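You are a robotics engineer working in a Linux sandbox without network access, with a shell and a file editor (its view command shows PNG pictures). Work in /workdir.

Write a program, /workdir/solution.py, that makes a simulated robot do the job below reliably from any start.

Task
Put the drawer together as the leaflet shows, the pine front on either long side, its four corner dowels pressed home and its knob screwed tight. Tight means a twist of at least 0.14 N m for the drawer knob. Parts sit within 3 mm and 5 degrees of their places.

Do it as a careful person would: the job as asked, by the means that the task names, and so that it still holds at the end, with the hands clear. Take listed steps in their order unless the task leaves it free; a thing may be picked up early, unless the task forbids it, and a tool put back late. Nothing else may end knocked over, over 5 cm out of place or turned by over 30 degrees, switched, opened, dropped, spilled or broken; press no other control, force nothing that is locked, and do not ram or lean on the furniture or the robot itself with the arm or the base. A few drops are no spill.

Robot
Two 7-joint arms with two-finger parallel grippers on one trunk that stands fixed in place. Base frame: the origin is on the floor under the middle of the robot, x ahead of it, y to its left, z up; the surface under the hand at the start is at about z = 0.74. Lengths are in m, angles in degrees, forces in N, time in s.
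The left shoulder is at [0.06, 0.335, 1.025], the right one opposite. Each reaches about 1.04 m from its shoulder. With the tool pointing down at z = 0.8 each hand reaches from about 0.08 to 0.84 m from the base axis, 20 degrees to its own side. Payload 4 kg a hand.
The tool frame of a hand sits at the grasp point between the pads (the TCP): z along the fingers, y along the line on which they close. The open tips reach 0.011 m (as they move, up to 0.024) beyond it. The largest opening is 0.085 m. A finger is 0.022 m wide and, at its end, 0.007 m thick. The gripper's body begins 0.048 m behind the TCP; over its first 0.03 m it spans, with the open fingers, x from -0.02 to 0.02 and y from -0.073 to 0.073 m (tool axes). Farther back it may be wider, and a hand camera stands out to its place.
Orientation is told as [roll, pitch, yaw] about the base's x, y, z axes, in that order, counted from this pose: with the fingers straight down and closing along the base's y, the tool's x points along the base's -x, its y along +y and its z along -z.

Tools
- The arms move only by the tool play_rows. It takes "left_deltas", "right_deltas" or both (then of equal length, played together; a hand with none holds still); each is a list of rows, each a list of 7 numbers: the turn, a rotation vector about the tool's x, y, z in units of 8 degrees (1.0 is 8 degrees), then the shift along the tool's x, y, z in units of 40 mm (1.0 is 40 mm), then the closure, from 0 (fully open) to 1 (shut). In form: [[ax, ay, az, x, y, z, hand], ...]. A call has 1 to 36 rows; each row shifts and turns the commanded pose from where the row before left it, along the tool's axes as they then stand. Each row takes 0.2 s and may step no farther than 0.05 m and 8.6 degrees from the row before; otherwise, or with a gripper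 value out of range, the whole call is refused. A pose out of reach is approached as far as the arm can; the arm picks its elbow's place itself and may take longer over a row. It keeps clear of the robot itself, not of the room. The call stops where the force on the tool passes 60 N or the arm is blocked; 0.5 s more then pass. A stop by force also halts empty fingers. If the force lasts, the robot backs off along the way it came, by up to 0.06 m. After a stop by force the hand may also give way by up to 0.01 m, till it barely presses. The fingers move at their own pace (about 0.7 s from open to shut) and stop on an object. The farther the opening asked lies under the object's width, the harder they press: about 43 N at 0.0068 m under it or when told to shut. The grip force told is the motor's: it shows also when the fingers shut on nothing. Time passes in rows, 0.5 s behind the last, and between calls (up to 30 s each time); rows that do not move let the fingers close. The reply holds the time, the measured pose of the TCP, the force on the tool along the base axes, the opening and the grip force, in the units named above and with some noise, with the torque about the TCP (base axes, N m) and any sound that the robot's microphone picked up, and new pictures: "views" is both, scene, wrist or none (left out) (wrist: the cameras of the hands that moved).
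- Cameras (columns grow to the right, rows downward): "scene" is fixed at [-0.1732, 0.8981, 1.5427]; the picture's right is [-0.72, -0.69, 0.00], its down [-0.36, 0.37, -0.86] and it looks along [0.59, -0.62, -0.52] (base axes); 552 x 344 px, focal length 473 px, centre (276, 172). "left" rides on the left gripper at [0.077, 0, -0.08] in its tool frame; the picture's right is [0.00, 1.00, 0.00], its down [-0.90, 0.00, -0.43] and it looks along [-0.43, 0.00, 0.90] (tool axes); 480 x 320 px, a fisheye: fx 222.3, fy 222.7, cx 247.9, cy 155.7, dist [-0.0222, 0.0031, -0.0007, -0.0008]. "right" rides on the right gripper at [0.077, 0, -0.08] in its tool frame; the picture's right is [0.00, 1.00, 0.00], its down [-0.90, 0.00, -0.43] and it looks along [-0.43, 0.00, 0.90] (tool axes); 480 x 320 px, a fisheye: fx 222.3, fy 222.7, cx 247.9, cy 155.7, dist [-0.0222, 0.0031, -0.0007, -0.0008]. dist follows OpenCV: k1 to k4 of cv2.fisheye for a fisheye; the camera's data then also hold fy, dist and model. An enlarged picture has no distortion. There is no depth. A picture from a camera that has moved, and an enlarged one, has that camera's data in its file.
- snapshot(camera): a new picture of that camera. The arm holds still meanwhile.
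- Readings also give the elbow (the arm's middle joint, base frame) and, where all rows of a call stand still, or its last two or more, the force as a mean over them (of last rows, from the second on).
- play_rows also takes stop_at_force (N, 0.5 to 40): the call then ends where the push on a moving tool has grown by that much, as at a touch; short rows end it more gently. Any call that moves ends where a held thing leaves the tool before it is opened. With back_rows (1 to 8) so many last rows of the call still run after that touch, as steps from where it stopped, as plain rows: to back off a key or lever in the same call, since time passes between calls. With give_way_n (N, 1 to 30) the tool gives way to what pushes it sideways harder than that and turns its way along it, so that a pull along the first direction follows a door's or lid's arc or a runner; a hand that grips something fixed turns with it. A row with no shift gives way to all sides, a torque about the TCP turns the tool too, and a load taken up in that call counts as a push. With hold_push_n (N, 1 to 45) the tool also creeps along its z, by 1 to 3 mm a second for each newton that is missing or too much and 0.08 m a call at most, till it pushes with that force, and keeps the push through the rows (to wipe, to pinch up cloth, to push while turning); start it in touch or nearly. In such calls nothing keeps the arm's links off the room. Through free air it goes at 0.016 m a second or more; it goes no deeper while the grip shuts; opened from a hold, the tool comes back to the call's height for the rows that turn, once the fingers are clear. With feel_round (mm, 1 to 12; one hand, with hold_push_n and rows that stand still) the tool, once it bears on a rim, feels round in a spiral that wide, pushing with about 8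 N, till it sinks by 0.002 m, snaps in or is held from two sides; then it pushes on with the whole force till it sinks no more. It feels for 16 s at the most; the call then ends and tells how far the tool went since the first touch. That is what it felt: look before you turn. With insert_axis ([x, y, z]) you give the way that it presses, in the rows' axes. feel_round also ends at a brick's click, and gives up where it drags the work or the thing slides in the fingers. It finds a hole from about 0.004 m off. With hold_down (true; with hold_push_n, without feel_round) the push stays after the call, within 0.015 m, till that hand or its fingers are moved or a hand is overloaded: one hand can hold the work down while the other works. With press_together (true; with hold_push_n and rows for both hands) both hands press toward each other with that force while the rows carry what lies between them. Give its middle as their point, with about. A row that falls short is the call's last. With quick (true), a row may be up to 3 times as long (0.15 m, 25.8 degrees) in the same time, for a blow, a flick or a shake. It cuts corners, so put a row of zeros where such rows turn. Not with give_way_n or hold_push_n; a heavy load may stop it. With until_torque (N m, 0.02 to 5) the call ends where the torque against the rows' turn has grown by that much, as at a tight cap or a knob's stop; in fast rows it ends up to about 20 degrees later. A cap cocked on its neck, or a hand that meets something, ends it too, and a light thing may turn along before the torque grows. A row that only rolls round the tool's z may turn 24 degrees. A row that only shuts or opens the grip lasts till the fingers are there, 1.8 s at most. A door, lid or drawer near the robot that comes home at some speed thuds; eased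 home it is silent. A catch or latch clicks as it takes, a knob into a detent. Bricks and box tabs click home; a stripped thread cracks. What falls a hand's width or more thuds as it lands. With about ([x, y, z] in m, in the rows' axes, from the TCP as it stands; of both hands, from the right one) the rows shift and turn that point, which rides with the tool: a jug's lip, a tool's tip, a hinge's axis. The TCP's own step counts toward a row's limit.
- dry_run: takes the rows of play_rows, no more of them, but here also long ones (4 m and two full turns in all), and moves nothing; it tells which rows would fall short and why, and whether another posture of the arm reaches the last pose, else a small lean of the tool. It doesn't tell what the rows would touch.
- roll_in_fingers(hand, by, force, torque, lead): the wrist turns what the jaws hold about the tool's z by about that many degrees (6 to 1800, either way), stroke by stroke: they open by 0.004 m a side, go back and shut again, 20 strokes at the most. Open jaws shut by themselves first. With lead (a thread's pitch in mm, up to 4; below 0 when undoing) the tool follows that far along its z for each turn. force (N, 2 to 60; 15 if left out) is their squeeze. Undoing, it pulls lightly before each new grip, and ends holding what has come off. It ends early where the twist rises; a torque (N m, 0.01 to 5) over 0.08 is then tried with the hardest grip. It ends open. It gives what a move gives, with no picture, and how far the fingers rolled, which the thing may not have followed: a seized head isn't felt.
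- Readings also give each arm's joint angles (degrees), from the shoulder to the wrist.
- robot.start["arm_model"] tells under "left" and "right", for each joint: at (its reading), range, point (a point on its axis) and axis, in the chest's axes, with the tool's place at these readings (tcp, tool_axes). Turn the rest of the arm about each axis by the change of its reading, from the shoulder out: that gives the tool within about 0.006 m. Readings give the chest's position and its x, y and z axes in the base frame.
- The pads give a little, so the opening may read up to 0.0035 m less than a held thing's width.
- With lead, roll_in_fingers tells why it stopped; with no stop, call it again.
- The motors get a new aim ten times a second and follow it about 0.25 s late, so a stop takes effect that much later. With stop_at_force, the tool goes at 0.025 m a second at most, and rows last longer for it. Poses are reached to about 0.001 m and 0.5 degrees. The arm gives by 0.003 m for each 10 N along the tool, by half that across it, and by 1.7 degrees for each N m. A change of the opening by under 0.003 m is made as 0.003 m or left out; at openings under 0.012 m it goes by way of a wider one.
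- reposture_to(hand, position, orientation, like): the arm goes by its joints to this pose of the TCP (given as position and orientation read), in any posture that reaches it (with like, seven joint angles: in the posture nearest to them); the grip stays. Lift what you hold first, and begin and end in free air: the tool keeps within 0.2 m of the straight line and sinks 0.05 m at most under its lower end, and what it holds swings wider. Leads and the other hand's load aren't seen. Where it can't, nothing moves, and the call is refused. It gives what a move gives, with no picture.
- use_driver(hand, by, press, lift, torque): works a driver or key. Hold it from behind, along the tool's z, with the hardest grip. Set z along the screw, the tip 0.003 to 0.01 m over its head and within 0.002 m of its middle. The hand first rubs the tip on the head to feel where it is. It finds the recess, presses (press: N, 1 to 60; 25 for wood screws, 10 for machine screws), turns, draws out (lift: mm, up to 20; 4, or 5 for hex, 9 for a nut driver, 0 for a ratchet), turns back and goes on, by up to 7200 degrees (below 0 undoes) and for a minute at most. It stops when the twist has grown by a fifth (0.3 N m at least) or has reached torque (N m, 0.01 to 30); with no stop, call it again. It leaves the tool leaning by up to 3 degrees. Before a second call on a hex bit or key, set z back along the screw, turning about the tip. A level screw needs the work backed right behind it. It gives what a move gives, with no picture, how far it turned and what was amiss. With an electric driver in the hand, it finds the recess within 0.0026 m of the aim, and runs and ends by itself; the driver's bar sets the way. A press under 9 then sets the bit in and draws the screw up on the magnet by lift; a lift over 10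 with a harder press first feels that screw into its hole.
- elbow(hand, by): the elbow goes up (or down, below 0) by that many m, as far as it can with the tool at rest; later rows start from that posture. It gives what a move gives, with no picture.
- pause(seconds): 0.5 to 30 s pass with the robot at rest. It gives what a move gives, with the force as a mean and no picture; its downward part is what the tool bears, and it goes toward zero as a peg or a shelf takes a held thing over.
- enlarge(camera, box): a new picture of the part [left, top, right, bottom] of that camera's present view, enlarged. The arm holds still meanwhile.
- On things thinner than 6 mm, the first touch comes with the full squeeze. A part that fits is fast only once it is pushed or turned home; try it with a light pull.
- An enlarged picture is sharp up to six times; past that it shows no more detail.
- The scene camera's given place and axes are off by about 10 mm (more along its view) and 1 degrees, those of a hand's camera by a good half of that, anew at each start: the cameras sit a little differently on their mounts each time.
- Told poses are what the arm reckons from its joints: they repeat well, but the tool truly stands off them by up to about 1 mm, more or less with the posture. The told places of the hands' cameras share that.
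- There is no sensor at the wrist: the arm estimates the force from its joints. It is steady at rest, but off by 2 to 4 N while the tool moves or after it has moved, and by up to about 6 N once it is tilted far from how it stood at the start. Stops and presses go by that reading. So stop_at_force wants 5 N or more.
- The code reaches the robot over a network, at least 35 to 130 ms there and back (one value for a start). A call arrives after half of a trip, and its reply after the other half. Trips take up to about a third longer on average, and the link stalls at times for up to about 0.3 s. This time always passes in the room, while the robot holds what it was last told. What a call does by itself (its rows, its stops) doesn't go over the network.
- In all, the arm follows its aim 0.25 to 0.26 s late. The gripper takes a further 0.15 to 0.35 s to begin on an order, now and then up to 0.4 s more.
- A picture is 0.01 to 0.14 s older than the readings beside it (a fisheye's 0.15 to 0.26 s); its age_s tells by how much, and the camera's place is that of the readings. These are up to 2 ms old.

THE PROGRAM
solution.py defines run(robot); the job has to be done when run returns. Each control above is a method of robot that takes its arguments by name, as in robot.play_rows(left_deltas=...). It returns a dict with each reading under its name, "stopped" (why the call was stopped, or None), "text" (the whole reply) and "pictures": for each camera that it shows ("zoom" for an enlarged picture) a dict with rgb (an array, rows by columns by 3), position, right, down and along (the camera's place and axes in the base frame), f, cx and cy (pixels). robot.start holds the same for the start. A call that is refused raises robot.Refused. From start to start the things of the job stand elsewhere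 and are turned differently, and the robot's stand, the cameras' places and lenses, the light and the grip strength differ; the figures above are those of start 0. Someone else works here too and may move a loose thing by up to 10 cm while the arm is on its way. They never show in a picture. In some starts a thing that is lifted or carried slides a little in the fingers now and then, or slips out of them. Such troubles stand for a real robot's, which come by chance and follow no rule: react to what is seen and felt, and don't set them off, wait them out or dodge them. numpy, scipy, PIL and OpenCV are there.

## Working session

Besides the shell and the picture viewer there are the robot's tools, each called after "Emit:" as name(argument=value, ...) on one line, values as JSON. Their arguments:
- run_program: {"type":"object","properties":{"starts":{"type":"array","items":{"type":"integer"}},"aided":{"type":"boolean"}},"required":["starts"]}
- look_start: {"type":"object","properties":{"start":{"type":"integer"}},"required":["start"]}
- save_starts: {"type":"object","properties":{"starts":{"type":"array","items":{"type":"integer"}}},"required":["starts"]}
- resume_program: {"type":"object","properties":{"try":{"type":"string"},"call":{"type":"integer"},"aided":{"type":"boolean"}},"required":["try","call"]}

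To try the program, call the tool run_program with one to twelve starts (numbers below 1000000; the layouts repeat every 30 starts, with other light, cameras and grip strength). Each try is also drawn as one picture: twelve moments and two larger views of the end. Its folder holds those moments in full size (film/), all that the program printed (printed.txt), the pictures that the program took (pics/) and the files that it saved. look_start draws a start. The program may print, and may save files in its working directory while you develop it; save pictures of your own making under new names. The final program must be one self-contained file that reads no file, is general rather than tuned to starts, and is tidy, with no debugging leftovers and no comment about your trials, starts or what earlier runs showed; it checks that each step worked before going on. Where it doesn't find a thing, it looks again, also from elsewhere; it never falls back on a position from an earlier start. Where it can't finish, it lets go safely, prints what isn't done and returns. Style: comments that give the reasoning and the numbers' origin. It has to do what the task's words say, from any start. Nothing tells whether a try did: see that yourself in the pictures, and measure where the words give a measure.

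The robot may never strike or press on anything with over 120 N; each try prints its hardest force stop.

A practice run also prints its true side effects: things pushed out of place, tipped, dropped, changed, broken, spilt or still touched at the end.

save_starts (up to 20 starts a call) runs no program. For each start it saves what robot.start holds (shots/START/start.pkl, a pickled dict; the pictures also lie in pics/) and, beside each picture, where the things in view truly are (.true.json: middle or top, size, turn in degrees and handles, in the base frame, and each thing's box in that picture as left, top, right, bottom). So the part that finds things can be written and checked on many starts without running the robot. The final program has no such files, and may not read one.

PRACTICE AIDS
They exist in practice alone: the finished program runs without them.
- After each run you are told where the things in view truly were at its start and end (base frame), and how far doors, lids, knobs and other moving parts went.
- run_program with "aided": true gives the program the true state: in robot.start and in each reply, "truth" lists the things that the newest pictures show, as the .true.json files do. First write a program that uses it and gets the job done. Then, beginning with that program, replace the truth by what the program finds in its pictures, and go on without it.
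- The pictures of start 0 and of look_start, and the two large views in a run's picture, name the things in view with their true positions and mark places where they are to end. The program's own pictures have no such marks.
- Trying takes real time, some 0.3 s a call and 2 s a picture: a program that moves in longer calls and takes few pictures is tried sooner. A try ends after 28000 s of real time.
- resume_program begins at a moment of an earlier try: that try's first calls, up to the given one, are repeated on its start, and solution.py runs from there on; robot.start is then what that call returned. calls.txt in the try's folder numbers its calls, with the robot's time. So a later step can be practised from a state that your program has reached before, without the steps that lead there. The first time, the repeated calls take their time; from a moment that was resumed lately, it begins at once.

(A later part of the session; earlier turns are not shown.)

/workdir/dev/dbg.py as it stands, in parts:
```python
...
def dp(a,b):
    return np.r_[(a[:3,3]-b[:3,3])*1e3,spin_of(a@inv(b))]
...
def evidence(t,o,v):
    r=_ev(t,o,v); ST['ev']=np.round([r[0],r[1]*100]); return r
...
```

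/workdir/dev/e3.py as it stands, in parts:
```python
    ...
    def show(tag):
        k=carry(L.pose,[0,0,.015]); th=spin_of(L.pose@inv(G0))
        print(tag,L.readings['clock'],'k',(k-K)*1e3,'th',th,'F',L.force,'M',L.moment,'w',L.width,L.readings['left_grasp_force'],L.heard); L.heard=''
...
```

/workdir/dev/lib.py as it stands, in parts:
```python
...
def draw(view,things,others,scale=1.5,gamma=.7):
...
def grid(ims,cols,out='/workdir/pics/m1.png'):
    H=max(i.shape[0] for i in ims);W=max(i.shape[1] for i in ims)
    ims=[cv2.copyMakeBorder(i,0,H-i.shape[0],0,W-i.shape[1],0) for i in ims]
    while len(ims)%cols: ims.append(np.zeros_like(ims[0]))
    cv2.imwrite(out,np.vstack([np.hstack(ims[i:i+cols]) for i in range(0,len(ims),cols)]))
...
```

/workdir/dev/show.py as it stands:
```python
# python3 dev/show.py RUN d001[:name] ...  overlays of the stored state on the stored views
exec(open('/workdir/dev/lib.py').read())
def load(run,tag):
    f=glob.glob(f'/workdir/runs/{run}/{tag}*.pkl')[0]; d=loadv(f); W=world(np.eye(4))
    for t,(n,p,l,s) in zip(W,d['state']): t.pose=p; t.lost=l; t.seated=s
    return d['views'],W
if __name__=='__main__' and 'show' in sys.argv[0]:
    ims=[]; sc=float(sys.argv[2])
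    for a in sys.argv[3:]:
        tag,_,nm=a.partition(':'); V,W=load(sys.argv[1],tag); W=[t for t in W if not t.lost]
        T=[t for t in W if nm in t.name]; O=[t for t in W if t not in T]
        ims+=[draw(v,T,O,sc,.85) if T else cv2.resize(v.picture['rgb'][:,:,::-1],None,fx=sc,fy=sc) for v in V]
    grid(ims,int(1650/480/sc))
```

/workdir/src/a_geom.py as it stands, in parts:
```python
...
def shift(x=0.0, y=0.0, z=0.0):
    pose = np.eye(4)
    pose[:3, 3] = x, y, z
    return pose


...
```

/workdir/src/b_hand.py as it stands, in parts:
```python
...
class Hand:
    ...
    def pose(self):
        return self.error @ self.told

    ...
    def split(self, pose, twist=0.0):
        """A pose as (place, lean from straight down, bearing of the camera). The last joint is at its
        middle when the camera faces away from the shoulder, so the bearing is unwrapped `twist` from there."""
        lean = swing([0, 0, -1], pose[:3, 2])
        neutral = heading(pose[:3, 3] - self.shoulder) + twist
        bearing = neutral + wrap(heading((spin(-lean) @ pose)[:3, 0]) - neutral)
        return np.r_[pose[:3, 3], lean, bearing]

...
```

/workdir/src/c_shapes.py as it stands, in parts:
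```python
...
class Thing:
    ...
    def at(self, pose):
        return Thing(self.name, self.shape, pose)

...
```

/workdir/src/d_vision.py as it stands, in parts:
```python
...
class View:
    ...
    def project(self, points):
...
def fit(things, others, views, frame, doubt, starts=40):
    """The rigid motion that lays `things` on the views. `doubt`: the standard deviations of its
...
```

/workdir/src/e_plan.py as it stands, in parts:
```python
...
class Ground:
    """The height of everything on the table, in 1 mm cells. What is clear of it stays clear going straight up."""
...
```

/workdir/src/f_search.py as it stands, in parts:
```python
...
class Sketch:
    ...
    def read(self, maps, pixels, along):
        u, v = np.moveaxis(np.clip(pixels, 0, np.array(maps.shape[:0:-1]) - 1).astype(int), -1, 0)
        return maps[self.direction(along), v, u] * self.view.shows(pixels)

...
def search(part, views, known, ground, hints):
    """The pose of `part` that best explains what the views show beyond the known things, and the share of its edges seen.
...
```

Emit:
run_program(starts=[181,204,206,209,212,216,223,225,226,235,237,211])

```text
start 181: the program ran to its end; ended at 1424 s after 684 calls; force stops 0; side effects: none; picture: runs/049_start181/film.png
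truly, at the start (base frame, m): drawer side middle [0.75, 0.375, 0.782], turned -90.0 degrees; drawer side middle [0.75, 0.327, 0.782], turned 90.0 degrees; drawer back middle [0.67, -0.18, 0.782], turned 0.0 degrees; pine drawer front middle [0.67, -0.25, 0.779], turned 0.0 degrees; long divider middle [0.67, -0.1, 0.78], turned 0.0 degrees; long divider middle [0.67, -0.138, 0.78], turned 0.0 degrees; short divider middle [0.585, 0.375, 0.78], turned -90.0 degrees; short divider middle [0.585, 0.337, 0.78], turned -90.0 degrees; short divider middle [0.585, 0.299, 0.78], turned -90.0 degrees; short divider middle [0.585, 0.261, 0.78], turned -90.0 degrees; pencil trough middle [0.757, 0.038, 0.764], turned 88.0 degrees; drawer knob middle [0.589, 0.229, 0.767], turned 77.0 degrees; drawer bottom middle [0.615, 0.06, 0.764], turned -90.0 degrees; drawer board middle [0.67, 0.06, 0.756], turned -90.0 degrees
truly, at the end (base frame, m): drawer side middle [0.614, 0.169, 0.788], turned -90.0 degrees; drawer side middle [0.616, -0.05, 0.788], turned 90.0 degrees; drawer back middle [0.679, 0.06, 0.788], turned 90.0 degrees; pine drawer front middle [0.545, 0.059, 0.788], turned -90.0 degrees; long divider middle [0.645, 0.06, 0.786], turned 91.0 degrees; long divider middle [0.585, 0.059, 0.786], turned 91.0 degrees; short divider middle [0.615, 0.136, 0.786], turned -89.0 degrees; short divider middle [0.615, 0.086, 0.786], turned -89.0 degrees; short divider middle [0.615, 0.034, 0.786], turned -89.0 degrees; short divider middle [0.616, -0.016, 0.786], turned -89.0 degrees; pencil trough middle [0.615, 0.06, 0.801], turned -89.0 degrees; drawer knob middle [0.533, 0.059, 0.788], turned -90.0 degrees; walnut dowel middle [0.55, 0.168, 0.792], turned -123.0 degrees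; walnut dowel middle [0.678, 0.169, 0.792], turned -145.0 degrees; walnut dowel middle [0.552, -0.05, 0.792], turned -143.0 degrees; walnut dowel middle [0.68, -0.049, 0.792], turned -101.0 degrees
The drawer is assembled.

start 204: the program ran to its end; ended at 1255 s after 644 calls; force stops 0; side effects: none; picture: runs/049_start204/film.png
truly, at the start (base frame, m): drawer side middle [0.75, 0.375, 0.782], turned -90.0 degrees; drawer side middle [0.75, 0.327, 0.782], turned 90.0 degrees; drawer back middle [0.67, -0.18, 0.782], turned 0.0 degrees; pine drawer front middle [0.67, -0.25, 0.779], turned 0.0 degrees; long divider middle [0.67, -0.1, 0.78], turned 0.0 degrees; long divider middle [0.67, -0.138, 0.78], turned 0.0 degrees; short divider middle [0.585, 0.375, 0.78], turned -90.0 degrees; short divider middle [0.585, 0.337, 0.78], turned -90.0 degrees; short divider middle [0.585, 0.299, 0.78], turned -90.0 degrees; short divider middle [0.585, 0.261, 0.78], turned -90.0 degrees; pencil trough middle [0.765, 0.06, 0.764], turned -90.0 degrees; drawer knob middle [0.545, 0.22, 0.767], turned -90.0 degrees; drawer bottom middle [0.615, 0.06, 0.764], turned -90.0 degrees
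truly, at the end (base frame, m): drawer side middle [0.616, 0.169, 0.788], turned -90.0 degrees; drawer side middle [0.615, -0.049, 0.788], turned 90.0 degrees; drawer back middle [0.679, 0.06, 0.788], turned 90.0 degrees; pine drawer front middle [0.545, 0.06, 0.788], turned -90.0 degrees; long divider middle [0.645, 0.06, 0.786], turned 90.0 degrees; long divider middle [0.585, 0.06, 0.786], turned 90.0 degrees; short divider middle [0.615, 0.136, 0.786], turned -90.0 degrees; short divider middle [0.615, 0.086, 0.786], turned -90.0 degrees; short divider middle [0.615, 0.034, 0.786], turned -90.0 degrees; short divider middle [0.615, -0.016, 0.786], turned -90.0 degrees; pencil trough middle [0.615, 0.059, 0.801], turned -90.0 degrees; drawer knob middle [0.533, 0.06, 0.788], turned -90.0 degrees; walnut dowel middle [0.552, 0.169, 0.792], turned -130.0 degrees; walnut dowel middle [0.68, 0.169, 0.792], turned -147.0 degrees; walnut dowel middle [0.551, -0.049, 0.792], turned -140.0 degrees; walnut dowel middle [0.679, -0.049, 0.792], turned -102.0 degrees
Trying again: the knob has moved.
The drawer is assembled.

start 206: the program ran to its end; ended at 1441 s after 665 calls; force stops 0; side effects: none; picture: runs/049_start206/film.png
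truly, at the start (base frame, m): drawer side middle [0.75, 0.325, 0.782], turned -90.0 degrees; drawer side middle [0.75, 0.277, 0.782], turned 90.0 degrees; drawer back middle [0.67, -0.23, 0.782], turned 0.0 degrees; pine drawer front middle [0.67, -0.3, 0.779], turned 0.0 degrees; long divider middle [0.67, -0.15, 0.78], turned 0.0 degrees; long divider middle [0.67, -0.188, 0.78], turned 0.0 degrees; short divider middle [0.585, 0.325, 0.78], turned -90.0 degrees; short divider middle [0.585, 0.287, 0.78], turned -90.0 degrees; short divider middle [0.585, 0.249, 0.78], turned -90.0 degrees; short divider middle [0.585, 0.211, 0.78], turned -90.0 degrees; pencil trough middle [0.765, 0.01, 0.764], turned -90.0 degrees; drawer knob middle [0.554, 0.174, 0.767], turned -118.0 degrees; walnut dowel middle [0.715, 0.222, 0.78], turned -90.0 degrees; walnut dowel middle [0.765, 0.222, 0.78], turned -90.0 degrees; walnut dowel middle [0.715, 0.184, 0.78], turned -90.0 degrees; walnut dowel middle [0.765, 0.184, 0.78], turned -90.0 degrees
truly, at the end (base frame, m): drawer side middle [0.615, 0.119, 0.788], turned -90.0 degrees; drawer side middle [0.616, -0.099, 0.788], turned 90.0 degrees; drawer back middle [0.679, 0.011, 0.788], turned 90.0 degrees; pine drawer front middle [0.546, 0.01, 0.788], turned -90.0 degrees; long divider middle [0.646, 0.01, 0.786], turned 90.0 degrees; long divider middle [0.586, 0.01, 0.786], turned 90.0 degrees; short divider middle [0.615, 0.086, 0.786], turned -90.0 degrees; short divider middle [0.615, 0.036, 0.786], turned -90.0 degrees; short divider middle [0.616, -0.016, 0.786], turned -90.0 degrees; short divider middle [0.616, -0.066, 0.786], turned -90.0 degrees; pencil trough middle [0.616, 0.011, 0.801], turned -90.0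 degrees; drawer knob middle [0.533, 0.01, 0.788], turned 90.0 degrees; walnut dowel middle [0.551, 0.119, 0.792], turned -132.0 degrees; walnut dowel middle [0.679, 0.119, 0.792], turned -123.0 degrees; walnut dowel middle [0.552, -0.099, 0.792], turned -170.0 degrees; walnut dowel middle [0.68, -0.099, 0.792], turned -146.0 degrees
Trying again: the left hand was stopped: stopped in row 1 (left hand): the held thing left the tool; the commanded pose is now the measured one.
The drawer is assembled.

start 209: the program ran to its end; ended at 1495 s after 696 calls; force stops 0; side effects: none; picture: runs/049_start209/film.png
truly, at the start (base frame, m): drawer side middle [0.7, 0.375, 0.782], turned -90.0 degrees; drawer side middle [0.7, 0.327, 0.782], turned 90.0 degrees; drawer back middle [0.62, -0.18, 0.782], turned 0.0 degrees; pine drawer front middle [0.62, -0.25, 0.779], turned 0.0 degrees; long divider middle [0.62, -0.1, 0.78], turned 0.0 degrees; long divider middle [0.62, -0.138, 0.78], turned 0.0 degrees; short divider middle [0.535, 0.375, 0.78], turned -90.0 degrees; short divider middle [0.535, 0.337, 0.78], turned -90.0 degrees; short divider middle [0.535, 0.299, 0.78], turned -90.0 degrees; short divider middle [0.535, 0.261, 0.78], turned -90.0 degrees; pencil trough middle [0.715, 0.06, 0.764], turned -90.0 degrees; drawer knob middle [0.518, 0.215, 0.767], turned -143.0 degrees; walnut dowel middle [0.665, 0.272, 0.78], turned -90.0 degrees; drawer bottom middle [0.565, 0.06, 0.764], turned -90.0 degrees; drawer board middle [0.62, 0.06, 0.756], turned -90.0 degrees
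truly, at the end (base frame, m): drawer side middle [0.564, 0.169, 0.788], turned -90.0 degrees; drawer side middle [0.566, -0.049, 0.788], turned 91.0 degrees; drawer back middle [0.629, 0.061, 0.788], turned 90.0 degrees; pine drawer front middle [0.495, 0.06, 0.788], turned -90.0 degrees; long divider middle [0.595, 0.06, 0.786], turned 91.0 degrees; long divider middle [0.535, 0.059, 0.786], turned 91.0 degrees; short divider middle [0.564, 0.136, 0.786], turned -89.0 degrees; short divider middle [0.565, 0.086, 0.786], turned -89.0 degrees; short divider middle [0.565, 0.034, 0.786], turned -89.0 degrees; short divider middle [0.566, -0.016, 0.786], turned -89.0 degrees; pencil trough middle [0.565, 0.061, 0.801], turned -90.0 degrees; drawer knob middle [0.483, 0.06, 0.788], turned 90.0 degrees; walnut dowel middle [0.5, 0.169, 0.792], turned -35.0 degrees; walnut dowel middle [0.628, 0.169, 0.792], turned -128.0 degrees; walnut dowel middle [0.502, -0.049, 0.792], turned -93.0 degrees; walnut dowel middle [0.63, -0.049, 0.792], turned -102.0 degrees
The drawer is assembled.

start 212: the program ran to its end; ended at 1287 s after 631 calls; force stops 0; side effects: none; picture: runs/049_start212/film.png
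truly, at the start (base frame, m): drawer side middle [0.75, 0.275, 0.782], turned -90.0 degrees; drawer side middle [0.75, 0.227, 0.782], turned 90.0 degrees; drawer back middle [0.67, -0.28, 0.782], turned 0.0 degrees; pine drawer front middle [0.67, -0.35, 0.779], turned 0.0 degrees; long divider middle [0.67, -0.2, 0.78], turned 0.0 degrees; long divider middle [0.67, -0.238, 0.78], turned 0.0 degrees; short divider middle [0.585, 0.275, 0.78], turned -90.0 degrees; short divider middle [0.585, 0.237, 0.78], turned -90.0 degrees; short divider middle [0.585, 0.199, 0.78], turned -90.0 degrees; short divider middle [0.585, 0.161, 0.78], turned -90.0 degrees; pencil trough middle [0.725, -0.011, 0.764], turned -89.0 degrees; drawer knob middle [0.545, 0.12, 0.767], turned -90.0 degrees; walnut dowel middle [0.715, 0.172, 0.78], turned -90.0 degrees; walnut dowel middle [0.765, 0.172, 0.78], turned -90.0 degrees; walnut dowel middle [0.715, 0.134, 0.78], turned -90.0 degrees; walnut dowel middle [0.765, 0.134, 0.78], turned -90.0 degrees
truly, at the end (base frame, m): drawer side middle [0.616, 0.07, 0.788], turned -90.0 degrees; drawer side middle [0.615, -0.148, 0.788], turned 90.0 degrees; drawer back middle [0.679, -0.04, 0.788], turned 90.0 degrees; pine drawer front middle [0.546, -0.039, 0.788], turned -90.0 degrees; long divider middle [0.645, -0.04, 0.786], turned 90.0 degrees; long divider middle [0.585, -0.04, 0.786], turned 90.0 degrees; short divider middle [0.616, 0.037, 0.786], turned -90.0 degrees; short divider middle [0.615, -0.013, 0.786], turned -90.0 degrees; short divider middle [0.615, -0.065, 0.786], turned -90.0 degrees; short divider middle [0.615, -0.115, 0.786], turned -90.0 degrees; pencil trough middle [0.615, -0.039, 0.801], turned -91.0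 degrees; drawer knob middle [0.533, -0.039, 0.788], turned -90.0 degrees; walnut dowel middle [0.552, 0.07, 0.792], turned -128.0 degrees; walnut dowel middle [0.68, 0.069, 0.792], turned -101.0 degrees; walnut dowel middle [0.551, -0.148, 0.792], turned -152.0 degrees; walnut dowel middle [0.679, -0.149, 0.792], turned -147.0 degrees
Trying again: the trough has moved.
The drawer is assembled.

start 216: the program ran to its end; ended at 1338 s after 658 calls; force stops 0; side effects: none; picture: runs/049_start216/film.png
truly, at the start (base frame, m): drawer side middle [0.75, 0.325, 0.782], turned -90.0 degrees; drawer side middle [0.75, 0.277, 0.782], turned 90.0 degrees; drawer back middle [0.67, -0.23, 0.782], turned 0.0 degrees; pine drawer front middle [0.67, -0.3, 0.779], turned 0.0 degrees; long divider middle [0.67, -0.15, 0.78], turned 0.0 degrees; long divider middle [0.67, -0.188, 0.78], turned 0.0 degrees; short divider middle [0.585, 0.325, 0.78], turned -90.0 degrees; short divider middle [0.585, 0.287, 0.78], turned -90.0 degrees; short divider middle [0.585, 0.249, 0.78], turned -90.0 degrees; short divider middle [0.585, 0.211, 0.78], turned -90.0 degrees; pencil trough middle [0.796, 0.04, 0.764], turned 93.0 degrees; drawer knob middle [0.545, 0.17, 0.767], turned -90.0 degrees; drawer bottom middle [0.615, 0.01, 0.764], turned -90.0 degrees; drawer board middle [0.67, 0.01, 0.756], turned -90.0 degrees
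truly, at the end (base frame, m): drawer side middle [0.614, 0.118, 0.788], turned -90.0 degrees; drawer side middle [0.616, -0.1, 0.788], turned 90.0 degrees; drawer back middle [0.679, 0.01, 0.788], turned 90.0 degrees; pine drawer front middle [0.545, 0.009, 0.788], turned -90.0 degrees; long divider middle [0.645, 0.009, 0.786], turned 91.0 degrees; long divider middle [0.585, 0.009, 0.786], turned 90.0 degrees; short divider middle [0.614, 0.085, 0.786], turned -89.0 degrees; short divider middle [0.615, 0.035, 0.786], turned -89.0 degrees; short divider middle [0.615, -0.017, 0.786], turned -89.0 degrees; short divider middle [0.616, -0.067, 0.786], turned -89.0 degrees; pencil trough middle [0.615, 0.01, 0.801], turned 91.0 degrees; drawer knob middle [0.533, 0.009, 0.788], turned -90.0 degrees; walnut dowel middle [0.55, 0.118, 0.792], turned -124.0 degrees; walnut dowel middle [0.678, 0.119, 0.792], turned -133.0 degrees; walnut dowel middle [0.552, -0.1, 0.792], turned -132.0 degrees; walnut dowel middle [0.68, -0.099, 0.792], turned -79.0 degrees
The drawer is assembled.

start 223: the program ran to its end; ended at 1255 s after 664 calls; force stops 0; side effects: none; picture: runs/049_start223/film.png
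truly, at the start (base frame, m): drawer side middle [0.75, 0.425, 0.782], turned -90.0 degrees; drawer side middle [0.75, 0.377, 0.782], turned 90.0 degrees; drawer back middle [0.67, -0.13, 0.782], turned 0.0 degrees; pine drawer front middle [0.67, -0.2, 0.779], turned 0.0 degrees; long divider middle [0.67, -0.05, 0.78], turned 0.0 degrees; long divider middle [0.67, -0.088, 0.78], turned 0.0 degrees; short divider middle [0.585, 0.425, 0.78], turned -90.0 degrees; short divider middle [0.585, 0.387, 0.78], turned -90.0 degrees; short divider middle [0.585, 0.349, 0.78], turned -90.0 degrees; short divider middle [0.585, 0.311, 0.78], turned -90.0 degrees; pencil trough middle [0.805, 0.198, 0.764], turned -87.0 degrees; drawer knob middle [0.545, 0.27, 0.767], turned -90.0 degrees; drawer bottom middle [0.615, 0.11, 0.764], turned -90.0 degrees; drawer board middle [0.67, 0.11, 0.756], turned -90.0 degrees
truly, at the end (base frame, m): drawer side middle [0.614, 0.219, 0.788], turned -90.0 degrees; drawer side middle [0.616, 0.001, 0.788], turned 90.0 degrees; drawer back middle [0.679, 0.11, 0.788], turned 90.0 degrees; pine drawer front middle [0.545, 0.109, 0.788], turned -90.0 degrees; long divider middle [0.645, 0.11, 0.786], turned -89.0 degrees; long divider middle [0.585, 0.109, 0.786], turned 91.0 degrees; short divider middle [0.614, 0.186, 0.786], turned -89.0 degrees; short divider middle [0.615, 0.136, 0.786], turned -89.0 degrees; short divider middle [0.615, 0.084, 0.786], turned -89.0 degrees; short divider middle [0.616, 0.034, 0.786], turned -89.0 degrees; pencil trough middle [0.615, 0.111, 0.801], turned 91.0 degrees; drawer knob middle [0.533, 0.109, 0.788], turned 90.0 degrees; walnut dowel middle [0.55, 0.218, 0.792], turned -38.0 degrees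; walnut dowel middle [0.678, 0.219, 0.792], turned -53.0 degrees; walnut dowel middle [0.552, 0.0, 0.792], turned -145.0 degrees; walnut dowel middle [0.68, 0.001, 0.792], turned -125.0 degrees
Trying again: the trough had to be moved for a better grip.
The drawer is assembled.

start 225: the program ran to its end; ended at 1331 s after 642 calls; force stops 0; side effects: none; picture: runs/049_start225/film.png
truly, at the start (base frame, m): drawer side middle [0.75, 0.225, 0.782], turned -90.0 degrees; drawer side middle [0.75, 0.177, 0.782], turned 90.0 degrees; drawer back middle [0.67, -0.33, 0.782], turned 0.0 degrees; pine drawer front middle [0.67, -0.4, 0.779], turned 0.0 degrees; long divider middle [0.67, -0.25, 0.78], turned 0.0 degrees; long divider middle [0.67, -0.288, 0.78], turned 0.0 degrees; short divider middle [0.585, 0.225, 0.78], turned -90.0 degrees; short divider middle [0.585, 0.187, 0.78], turned -90.0 degrees; short divider middle [0.585, 0.149, 0.78], turned -90.0 degrees; short divider middle [0.585, 0.111, 0.78], turned -90.0 degrees; pencil trough middle [0.791, -0.044, 0.764], turned 96.0 degrees; drawer knob middle [0.545, 0.07, 0.767], turned -90.0 degrees; walnut dowel middle [0.715, 0.122, 0.78], turned -90.0 degrees; walnut dowel middle [0.765, 0.122, 0.78], turned -90.0 degrees; walnut dowel middle [0.715, 0.084, 0.78], turned -90.0 degrees; walnut dowel middle [0.765, 0.084, 0.78], turned -90.0 degrees
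truly, at the end (base frame, m): drawer side middle [0.614, 0.019, 0.788], turned -90.0 degrees; drawer side middle [0.616, -0.199, 0.788], turned 90.0 degrees; drawer back middle [0.679, -0.09, 0.788], turned 90.0 degrees; pine drawer front middle [0.545, -0.091, 0.788], turned -90.0 degrees; long divider middle [0.645, -0.09, 0.786], turned 91.0 degrees; long divider middle [0.585, -0.091, 0.786], turned 91.0 degrees; short divider middle [0.614, -0.014, 0.786], turned -89.0 degrees; short divider middle [0.615, -0.064, 0.786], turned -89.0 degrees; short divider middle [0.615, -0.116, 0.786], turned -89.0 degrees; short divider middle [0.616, -0.166, 0.786], turned -89.0 degrees; pencil trough middle [0.615, -0.091, 0.801], turned -90.0 degrees; drawer knob middle [0.533, -0.091, 0.788], turned -90.0 degrees; walnut dowel middle [0.55, 0.018, 0.792], turned -101.0 degrees; walnut dowel middle [0.678, 0.019, 0.792], turned -108.0 degrees; walnut dowel middle [0.552, -0.2, 0.792], turned -146.0 degrees; walnut dowel middle [0.68, -0.199, 0.792], turned -145.0 degrees
The drawer is assembled.

start 226: the program ran to its end; ended at 1329 s after 663 calls; force stops 0; side effects: none; picture: runs/049_start226/film.png
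truly, at the start (base frame, m): drawer side middle [0.75, 0.425, 0.782], turned -90.0 degrees; drawer side middle [0.75, 0.377, 0.782], turned 90.0 degrees; drawer back middle [0.67, -0.13, 0.782], turned 0.0 degrees; pine drawer front middle [0.67, -0.2, 0.779], turned 0.0 degrees; long divider middle [0.67, -0.05, 0.78], turned 0.0 degrees; long divider middle [0.67, -0.088, 0.78], turned 0.0 degrees; short divider middle [0.585, 0.425, 0.78], turned -90.0 degrees; short divider middle [0.585, 0.387, 0.78], turned -90.0 degrees; short divider middle [0.585, 0.349, 0.78], turned -90.0 degrees; short divider middle [0.585, 0.311, 0.78], turned -90.0 degrees; pencil trough middle [0.787, 0.069, 0.764], turned 96.0 degrees; drawer knob middle [0.582, 0.272, 0.767], turned -127.0 degrees; drawer bottom middle [0.615, 0.11, 0.764], turned -90.0 degrees; drawer board middle [0.67, 0.11, 0.756], turned -90.0 degrees
truly, at the end (base frame, m): drawer side middle [0.614, 0.219, 0.788], turned -90.0 degrees; drawer side middle [0.616, 0.0, 0.788], turned 90.0 degrees; drawer back middle [0.679, 0.11, 0.788], turned 90.0 degrees; pine drawer front middle [0.545, 0.109, 0.788], turned -90.0 degrees; long divider middle [0.645, 0.11, 0.786], turned -90.0 degrees; long divider middle [0.585, 0.109, 0.786], turned 91.0 degrees; short divider middle [0.614, 0.186, 0.786], turned -89.0 degrees; short divider middle [0.615, 0.136, 0.786], turned -89.0 degrees; short divider middle [0.616, 0.084, 0.786], turned -89.0 degrees; short divider middle [0.616, 0.034, 0.786], turned -89.0 degrees; pencil trough middle [0.615, 0.111, 0.801], turned 90.0 degrees; drawer knob middle [0.533, 0.109, 0.788], turned 90.0 degrees; walnut dowel middle [0.55, 0.218, 0.792], turned -95.0 degrees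; walnut dowel middle [0.678, 0.219, 0.792], turned -40.0 degrees; walnut dowel middle [0.552, 0.0, 0.792], turned 144.0 degrees; walnut dowel middle [0.68, 0.001, 0.792], turned -121.0 degrees
Trying again: the left hand was stopped: stopped in row 4 (left hand): the held thing left the tool; the commanded pose is now the measured one.
The drawer is assembled.

start 235: the program ran to its end; ended at 1438 s after 707 calls; force stops 0; side effects: none; picture: runs/049_start235/film.png
truly, at the start (base frame, m): drawer side middle [0.7, 0.425, 0.782], turned -90.0 degrees; drawer side middle [0.7, 0.377, 0.782], turned 90.0 degrees; drawer back middle [0.62, -0.13, 0.782], turned 0.0 degrees; pine drawer front middle [0.62, -0.2, 0.779], turned 0.0 degrees; long divider middle [0.62, -0.05, 0.78], turned 0.0 degrees; long divider middle [0.62, -0.088, 0.78], turned 0.0 degrees; short divider middle [0.535, 0.425, 0.78], turned -90.0 degrees; short divider middle [0.535, 0.387, 0.78], turned -90.0 degrees; short divider middle [0.535, 0.349, 0.78], turned -90.0 degrees; short divider middle [0.535, 0.311, 0.78], turned -90.0 degrees; pencil trough middle [0.715, 0.11, 0.764], turned -90.0 degrees; drawer knob middle [0.523, 0.253, 0.767], turned 173.0 degrees; drawer bottom middle [0.565, 0.11, 0.764], turned -90.0 degrees; drawer board middle [0.62, 0.11, 0.756], turned -90.0 degrees
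truly, at the end (base frame, m): drawer side middle [0.566, 0.219, 0.788], turned -90.0 degrees; drawer side middle [0.566, 0.001, 0.788], turned 90.0 degrees; drawer back middle [0.629, 0.11, 0.788], turned 90.0 degrees; pine drawer front middle [0.496, 0.11, 0.788], turned -90.0 degrees; long divider middle [0.596, 0.11, 0.786], turned -90.0 degrees; long divider middle [0.536, 0.11, 0.786], turned 90.0 degrees; short divider middle [0.565, 0.186, 0.786], turned -90.0 degrees; short divider middle [0.565, 0.136, 0.786], turned -90.0 degrees; short divider middle [0.565, 0.084, 0.786], turned -90.0 degrees; short divider middle [0.566, 0.034, 0.786], turned -90.0 degrees; pencil trough middle [0.566, 0.111, 0.801], turned -90.0 degrees; drawer knob middle [0.483, 0.11, 0.788], turned 90.0 degrees; walnut dowel middle [0.502, 0.219, 0.792], turned -21.0 degrees; walnut dowel middle [0.63, 0.219, 0.792], turned -167.0 degrees; walnut dowel middle [0.501, 0.001, 0.792], turned -121.0 degrees; walnut dowel middle [0.629, 0.001, 0.792], turned -140.0 degrees
Trying again: the knob has moved.
Trying again: the knob has moved.
The drawer is assembled.

start 237: the program ran to its end; ended at 1240 s after 621 calls; force stops 0; side effects: none; picture: runs/049_start237/film.png
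truly, at the start (base frame, m): drawer side middle [0.75, 0.325, 0.782], turned -90.0 degrees; drawer side middle [0.75, 0.277, 0.782], turned 90.0 degrees; drawer back middle [0.512, -0.001, 0.779], turned 95.0 degrees; pine drawer front middle [0.67, -0.3, 0.779], turned 0.0 degrees; long divider middle [0.67, -0.15, 0.78], turned 0.0 degrees; long divider middle [0.67, -0.188, 0.78], turned 0.0 degrees; short divider middle [0.585, 0.325, 0.78], turned -90.0 degrees; short divider middle [0.585, 0.287, 0.78], turned -90.0 degrees; short divider middle [0.585, 0.249, 0.78], turned -90.0 degrees; short divider middle [0.585, 0.211, 0.78], turned -90.0 degrees; pencil trough middle [0.765, 0.01, 0.764], turned -90.0 degrees; drawer knob middle [0.545, 0.17, 0.767], turned -90.0 degrees; drawer bottom middle [0.615, 0.01, 0.764], turned -90.0 degrees; drawer board middle [0.67, 0.01, 0.756], turned -90.0 degrees
truly, at the end (base frame, m): drawer side middle [0.614, 0.119, 0.788], turned -89.0 degrees; drawer side middle [0.616, -0.099, 0.788], turned 90.0 degrees; drawer back middle [0.679, 0.01, 0.788], turned 90.0 degrees; pine drawer front middle [0.545, 0.009, 0.788], turned -90.0 degrees; long divider middle [0.645, 0.01, 0.786], turned 90.0 degrees; long divider middle [0.585, 0.009, 0.786], turned 90.0 degrees; short divider middle [0.614, 0.086, 0.786], turned -89.0 degrees; short divider middle [0.615, 0.036, 0.786], turned -89.0 degrees; short divider middle [0.615, -0.016, 0.786], turned -89.0 degrees; short divider middle [0.616, -0.066, 0.786], turned -89.0 degrees; pencil trough middle [0.615, 0.01, 0.801], turned -89.0 degrees; drawer knob middle [0.533, 0.009, 0.788], turned -68.0 degrees; walnut dowel middle [0.55, 0.118, 0.792], turned -119.0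 degrees; walnut dowel middle [0.678, 0.119, 0.792], turned -124.0 degrees; walnut dowel middle [0.552, -0.1, 0.792], turned -133.0 degrees; walnut dowel middle [0.68, -0.099, 0.792], turned -78.0 degrees
The drawer is assembled.

start 211: the program ran to its end; ended at 1329 s after 664 calls; force stops 0; side effects: none; picture: runs/049_start211/film.png
truly, at the start (base frame, m): drawer side middle [0.75, 0.375, 0.782], turned -90.0 degrees; drawer side middle [0.75, 0.327, 0.782], turned 90.0 degrees; drawer back middle [0.67, -0.18, 0.782], turned 0.0 degrees; pine drawer front middle [0.67, -0.25, 0.779], turned 0.0 degrees; long divider middle [0.67, -0.1, 0.78], turned 0.0 degrees; long divider middle [0.67, -0.138, 0.78], turned 0.0 degrees; short divider middle [0.585, 0.375, 0.78], turned -90.0 degrees; short divider middle [0.585, 0.337, 0.78], turned -90.0 degrees; short divider middle [0.585, 0.299, 0.78], turned -90.0 degrees; short divider middle [0.585, 0.261, 0.78], turned -90.0 degrees; pencil trough middle [0.757, 0.038, 0.764], turned 88.0 degrees; drawer knob middle [0.589, 0.229, 0.767], turned 77.0 degrees; walnut dowel middle [0.715, 0.272, 0.78], turned -90.0 degrees; walnut dowel middle [0.765, 0.272, 0.78], turned -90.0 degrees; walnut dowel middle [0.715, 0.234, 0.78], turned -90.0 degrees; drawer bottom middle [0.615, 0.06, 0.764], turned -90.0 degrees
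truly, at the end (base frame, m): drawer side middle [0.614, 0.17, 0.788], turned -90.0 degrees; drawer side middle [0.616, -0.048, 0.788], turned 90.0 degrees; drawer back middle [0.679, 0.061, 0.788], turned 90.0 degrees; pine drawer front middle [0.545, 0.06, 0.788], turned -90.0 degrees; long divider middle [0.645, 0.061, 0.786], turned 91.0 degrees; long divider middle [0.585, 0.06, 0.786], turned 91.0 degrees; short divider middle [0.614, 0.137, 0.786], turned -89.0 degrees; short divider middle [0.615, 0.087, 0.786], turned -89.0 degrees; short divider middle [0.615, 0.035, 0.786], turned -89.0 degrees; short divider middle [0.616, -0.015, 0.786], turned -89.0 degrees; pencil trough middle [0.615, 0.061, 0.801], turned -90.0 degrees; drawer knob middle [0.533, 0.06, 0.788], turned -90.0 degrees; walnut dowel middle [0.55, 0.169, 0.792], turned -120.0 degrees; walnut dowel middle [0.678, 0.17, 0.792], turned -138.0 degrees; walnut dowel middle [0.552, -0.049, 0.792], turned -136.0 degrees; walnut dowel middle [0.68, -0.048, 0.792], turned -101.0 degrees
The drawer is assembled.
```

```bash
cd /workdir; for f in runs/049*/log.txt; do t=$(grep -E "\] twist" $f | awk '{print $5}' | tr '\n' ' '); echo "$f $t snaps $(grep -c 'pressed.*snap' $f)/$(grep -c 'pressed' $f) crack $(grep -c crack $f) TB $(grep -c Traceback $f)"; done | cut -c10-160; grep -E -B2 -A8 "RECOVER" runs/049_start235/log.txt | grep -E "RECOVER|seek|confirm|pick" | cut -c1-150; grep -E " cal " runs/049_start181/log.txt; rm -rf runs/0[0-3]*_start*/pics; du -sh runs
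```

```text
start181/log.txt 0.27 0.08 0.13 0.23 0.23 0.2 0.14 0.2 0.55  snaps 4/4 crack 0 TB 0
start204/log.txt 0.29 0.45 0.45  snaps 4/4 crack 0 TB 0
start206/log.txt 0.26 0.57 0.41  snaps 4/4 crack 0 TB 0
start209/log.txt 0.29 0.4 0.44  snaps 4/4 crack 0 TB 0
start211/log.txt 0.26 0.29 0.25 0.16  snaps 4/4 crack 0 TB 0
start212/log.txt 0.32 0.41 0.25  snaps 4/4 crack 0 TB 0
start216/log.txt 0.4 0.22 0.38  snaps 4/4 crack 0 TB 0
start223/log.txt 0.02 0.23 0.55 0.49  snaps 4/4 crack 0 TB 0
start225/log.txt 0.07 0.16 0.42 0.32  snaps 4/4 crack 0 TB 0
start226/log.txt 0.57 0.45  snaps 4/4 crack 0 TB 0
start235/log.txt 0.55 0.56  snaps 4/4 crack 0 TB 0
start237/log.txt 0.56 0.67  snaps 4/4 crack 0 TB 0
[527 967s 1258r]  pick cost 2.3 w26 [7. 7.] grip [-13.   0.  13.] x[-50   0 -87] z[ 87   0 -50] | left [521.  261.1 786.4] lean[-34.4  -9.1] b101 left
[529 976s 1264r]   confirm knob LOST [ 0.  0.  0. -0. -0.  0.] [29. 35.] d052_confirm
[529 976s 1264r] RECOVER knob Mishap('the knob has moved')
[540 1008s 1307r]   seek knob ('[523.9 253.8 766.8] x[100   0   6] z[ -6   0 100]', [65.68, 0.8]) d053_seek
[540 1008s 1307r]  pick cost 5.6 w26 [7. 7.] grip [-9.6  0.  17. ] x[-77   0 -64] z[ 64   0 -77] | left [525.4 263.  784.5] lean[-38.2   7.5] b74 left
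[542 1023s 1317r]   confirm knob LOST [ 0.  0.  0. -0.  0. -0.] [32.  4.] d054_confirm
[542 1023s 1317r] RECOVER knob Mishap('the knob has moved')
[553 1053s 1357r]   seek knob ('[614.8 284.2 766.2] x[100   0   1] z[ -1  -2 100]', [74.75, 0.88]) d055_seek
[553 1053s 1357r]  pick cost 5.5 w26 [7. 7.] grip [-9.6  0.  17. ] x[-77   0 -64] z[ 64   0 -77] | left [612.1 293.2 784.2] lean[-37.6 -11. ] b105 lef
[555 1068s 1365r]   confirm knob  [-1.2  1.3  0.3 -1.3  0.6 -0. ] [32. 86.] 
[47 110s 82r] cal [614.8  60.2 763.7] x[100   0   0] z[  0   0 100] 0.05898437190304734 [ 1. -2. -2.  4. -5.  4.  0.] [ 3.  7. -0.  0.  5. -4. -0.]
8.8G	runs
```

```bash
cd /workdir && python3 dev/show.py 049_start235 1.5 d052:knob d052:x && grep -h "confirm knob  " runs/04[789]*/log.txt | grep -oE "\[ ?[0-9]+\. +[0-9]+\.\]" | tr -d '[].' | awk '$1<40{printf "%s ", $2}'
```

```text
87 87 86 83 85 82 45 87 79 84 82 87 87 83 88 83 84 87 84 87 79 83 80 83 83 85 83 82 85 86 86 81 84 85 87 88 81 86 84 85 86 85 86 82 87 86 87 60 87 84 85 84 86 86 88 86 80 87 85 86 86 85 88 
```

View /workdir/pics/m1.png

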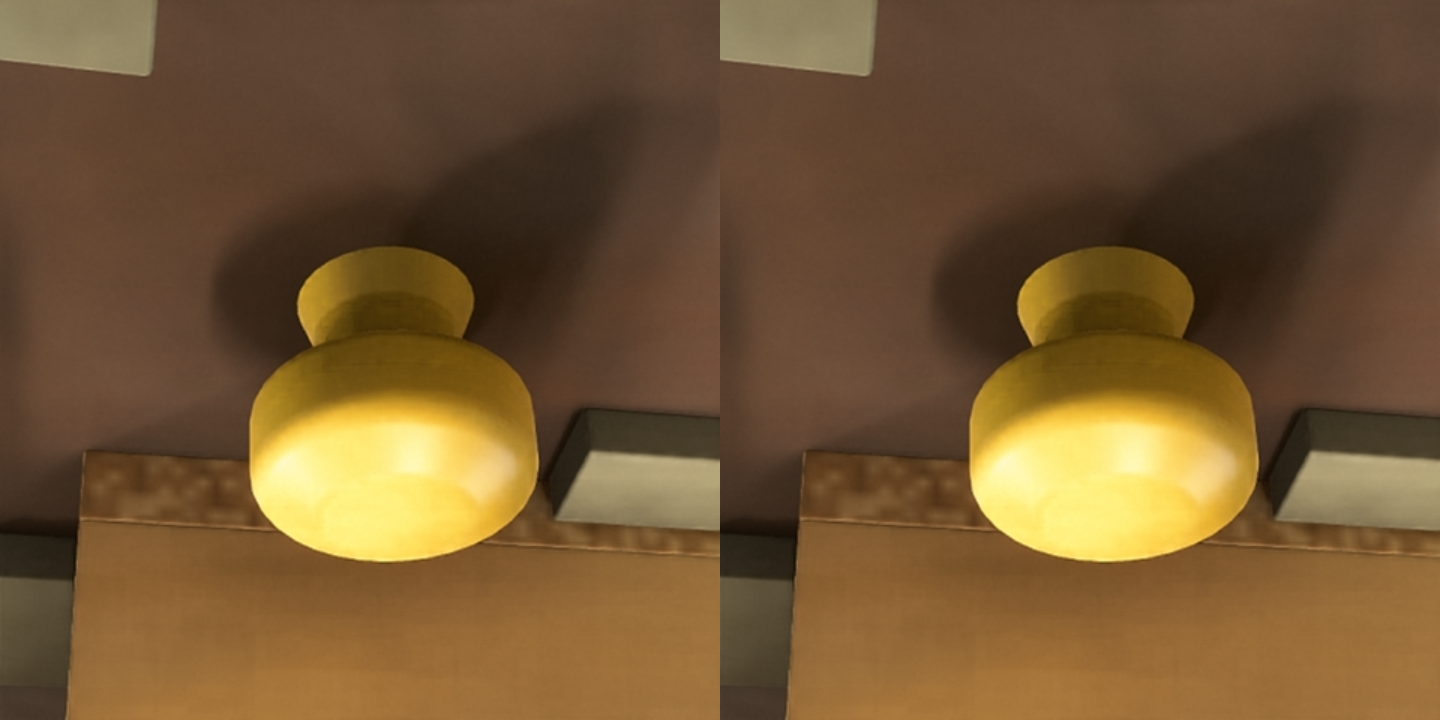

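```bash
cd /workdir && cat > dev/t63.py <<'EOF'
exec(open('/workdir/dev/show.py').read().split("if __name__")[0])
V,W=load('049_start235','d052'); k=W[-1]; O=[t for t in W[:-1] if not t.lost]
ims=[draw(V[0],[k],O,1,1)]
print(k.pose[:3,3]*1e3,k.pose[:3,2])
for d,s in (([1.5,1.5,1.5,2,1,1],20),([1.5,1.5,1.5,2,1,1],100),([3,3,3,2,1,1],100),([3,3,3,3,3,1],100),([2.5,2.5,2.5,3,2,2],100)):
    p=fit([k],O,V,k.pose,d,s)@k.pose; print(d,s,dp(p,k.pose),np.round(evidence([k.at(p)],O,V),2)); ims.append(draw(V[0],[k.at(p)],O,1,1))
grid(ims[:2]+ims[3:4],3)
EOF
python3 dev/t63.py; grep -hE "\]   confirm" runs/04[789]*/log.txt | grep -v LOST | awk '{n=split($0,a,"["); s=a[n]; gsub(/[].]/," ",s); split(s,b," "); if (b[2]<66) print $5,$6,b[1],b[2]}' | sort | awk '{printf "%s; ", $0}' | cut -c1-1500
```

```text
[523.02 254.94 769.21] [ 0.04 -0.41  0.91]
[1.5, 1.5, 1.5, 2, 1, 1] 20 [-0.46  0.55 -0.91  0.24 -0.86 -0.4 ] [29.37  0.35]
[1.5, 1.5, 1.5, 2, 1, 1] 100 [-0.46  0.55 -0.91  0.24 -0.86 -0.4 ] [29.37  0.35]
[3, 3, 3, 2, 1, 1] 100 [-0.99  1.8   0.1  -1.22  1.81  0.89] [28.28  0.48]
[3, 3, 3, 3, 3, 1] 100 [-0.92  1.52 -0.05 -1.34  1.55  0.77] [28.32  0.47]
[2.5, 2.5, 2.5, 3, 2, 2] 100 [-0.94  1.58 -0.04 -2.2   1.67  0.87] [28.52  0.49]
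knob [-0.6 29 45; knob [-1.4 26 60; 
```

View /workdir/pics/m1.png

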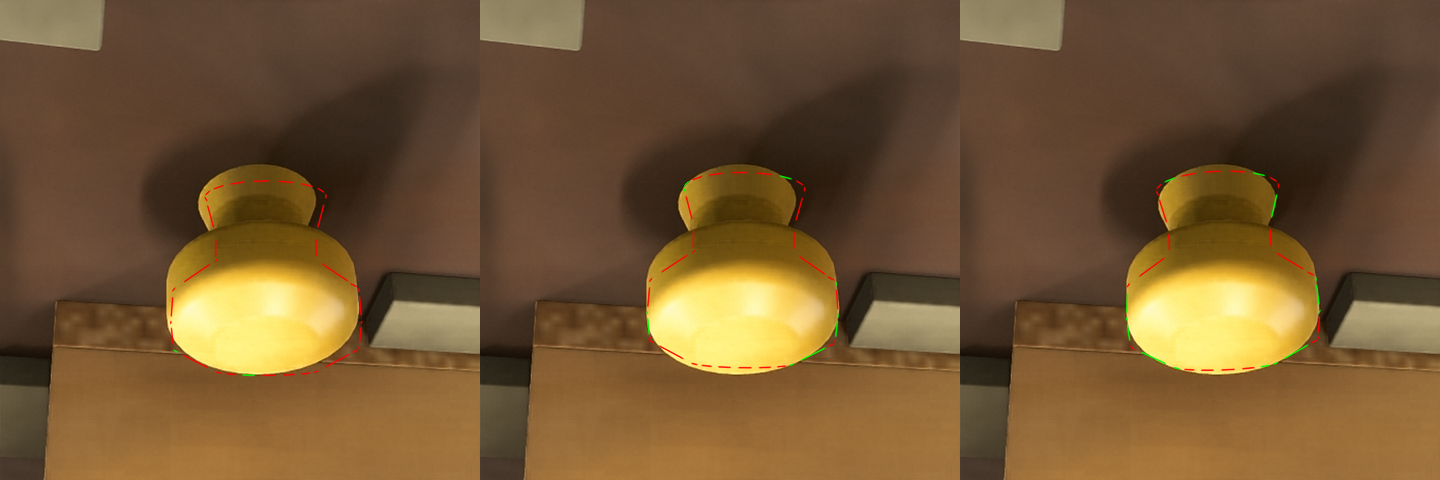

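```bash
cd /workdir && grep -h "seek knob" runs/04[6789]*/log.txt /dev/null | wc -l; grep -H "seek knob" runs/04[6789]*/log.txt | grep -vE "z\[ *-?[0-9] +-?[0-9] +100\]" | cut -c6-150; grep -H "INSTALL knob" runs/04[6789]*/log.txt | grep -vE "z\[ *-?[0-9] +-?[0-9] +100\]" | cut -c6-150; cat dev/t20.py | head -20
```

```text
22
047_start157/log.txt:[82 215s 216r]   seek knob ('[549.5 114.9 769.1] x[-45 -81 -38] z[ -7 -39  92]', [54.27, 0.78]) d002_seek
047_start157/log.txt:[575 1126s 1515r]   seek knob ('[403.  -62.4 751.5] x[-22 -35 -91] z[-76 -52  38]', [45.43, 0.9]) d057_seek
049_start211/log.txt:[84 206s 249r]   seek knob ('[589.5 228.8 768. ] x[100   0   1] z[-1 16 99]', [54.68, 0.79]) d002_seek
049_start235/log.txt:[82 208s 230r]   seek knob ('[523.  254.9 768.9] x[ 44 -81 -39] z[  4 -41  91]', [45.86, 0.81]) d001_seek
047_start157/log.txt:[534 1030s 1361r] INSTALL knob [549.5 114.9 769.1] x[-45 -81 -38] z[ -7 -39  92]
047_start157/log.txt:[575 1126s 1515r] INSTALL knob [403.  -62.4 751.5] x[-22 -35 -91] z[-76 -52  38]
049_start211/log.txt:[547 980s 1258r] INSTALL knob [589.5 228.8 768. ] x[100   0   1] z[-1 16 99]
049_start235/log.txt:[527 967s 1257r] INSTALL knob [523.  254.9 768.9] x[ 44 -81 -39] z[  4 -41  91]
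exec(open('/workdir/dev/show.py').read().split("if __name__")[0])
class R: pass
def job(run,tag,n):
    r=R(); r.start=pickle.load(open(f'/workdir/shots/{n}/start.pkl','rb')); J=Job(r)
    d=pickle.load(open(sorted(glob.glob(f'/workdir/runs/{run}/{tag}*.pkl'))[-1],'rb'))
    for t,(n,p,l,s) in zip([J.board,J.racks,J.bottom]+J.parts,d['state']): t.pose=p; t.lost=l; t.seated=s
    return J
if 't20' in sys.argv[0]:
  for run,n in(('032_start1',1),('032_start6',6)):
    J=job(run,'d*inspect',n); k=J.parts[-1]; g=J.ground(k); print(k.pose[:3,3])
    here=Station([k.pose],g,None); there=Station([J.seat(k,k.release)@t for t in KNOB.twins],g,50)
    for h in J.hands:
        for nm,st in(('here',[here]),('there',[there]),('both',[here,there])):
            c=rank(h,KNOB,st,3); print(h.name,nm,[(round(x.cost,1),np.round(x.grip[:3,2],1).tolist(),np.round(x.grip[:3,0],1).tolist()) for x in c])
```

```bash
cd /workdir && cat > dev/t64.py <<'EOF'
exec(open('/workdir/dev/show.py').read().split("if __name__")[0])
ims=[]
for run,tag in (('047_start157','d002'),('049_start211','d002'),('049_start235','d001')):
    V,W=load(run,tag); k=W[-1]; O=[t for t in W if not t.lost]; g=Ground(O,W[0].pose)
    p,s=search(k,V,O,g,[]); print(run,len(V),p[:3,3]*1e3,p[:3,2],round(s,2))
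    u=shift(*p[:2,3],W[0].pose[2,3]+.003)
    for d in ([3,3,3,10,10,.01],[3,3,1,.01,.01,.01]):
        q=fit([k.at(u)],O,V,u,d,20)@u; print('   ',q[:3,3]*1e3,q[:3,2],np.round(evidence([k.at(q)],O,V),2),[np.round(evidence([k.at(q)],O,[v]),2).tolist() for v in V])
    print('    free',np.round(evidence([k.at(p)],O,V),2),[np.round(evidence([k.at(p)],O,[v]),2).tolist() for v in V])
    for v in V:
        c=v.project(q[:3,3]).astype(int)*3; im=draw(v,[k.at(q)],O,3,.8); im=cv2.copyMakeBorder(im,90,90,90,90,0)
        c=np.clip(c,0,1440); ims.append(cv2.resize(im[c[1]:c[1]+180,c[0]:c[0]+180],(260,260)))
grid(ims,4)
EOF
python3 dev/t64.py
```

```text
047_start157 4 [548.13 114.95 768.66] [ 0.19 -0.35  0.92] 0.84
    [549.   113.75 767.15] [-0.02 -0.07  1.  ] [50.75  0.84] [[11.93, 0.81], [13.63, 0.96], [11.88, 0.76], [13.31, 0.82]]
    [548.88 113.49 766.85] [-0. -0.  1.] [51.96  0.83] [[12.68, 0.84], [13.22, 0.96], [12.04, 0.71], [14.02, 0.81]]
    free [55.68  0.84] [[12.93, 0.84], [17.43, 0.98], [11.9, 0.79], [13.42, 0.69]]
049_start211 4 [589.08 229.83 767.42] [-0.01 -0.04  1.  ] 0.87
    [589.09 229.84 767.43] [-0.01 -0.05  1.  ] [53.11  0.87] [[12.71, 0.84], [14.74, 0.98], [12.68, 0.79], [12.99, 0.84]]
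    [589.04 229.65 767.3 ] [ 0. -0.  1.] [51.54  0.87] [[12.25, 0.84], [13.29, 0.96], [12.86, 0.8], [13.14, 0.86]]
    free [53.13  0.87] [[12.71, 0.84], [14.74, 0.98], [12.69, 0.79], [12.99, 0.84]]
049_start235 4 [522.9  253.39 766.98] [ 0.03 -0.02  1.  ] 0.85
    [522.88 253.4  766.98] [ 0.03 -0.02  1.  ] [45.21  0.86] [[12.11, 0.82], [11.03, 0.97], [11.3, 0.79], [10.77, 0.86]]
    [523.01 253.33 766.98] [ 0. -0.  1.] [44.08  0.85] [[12.67, 0.83], [9.79, 0.95], [11.25, 0.78], [10.38, 0.85]]
    free [44.08  0.86] [[11.59, 0.81], [10.43, 0.97], [11.3, 0.79], [10.77, 0.87]]
```

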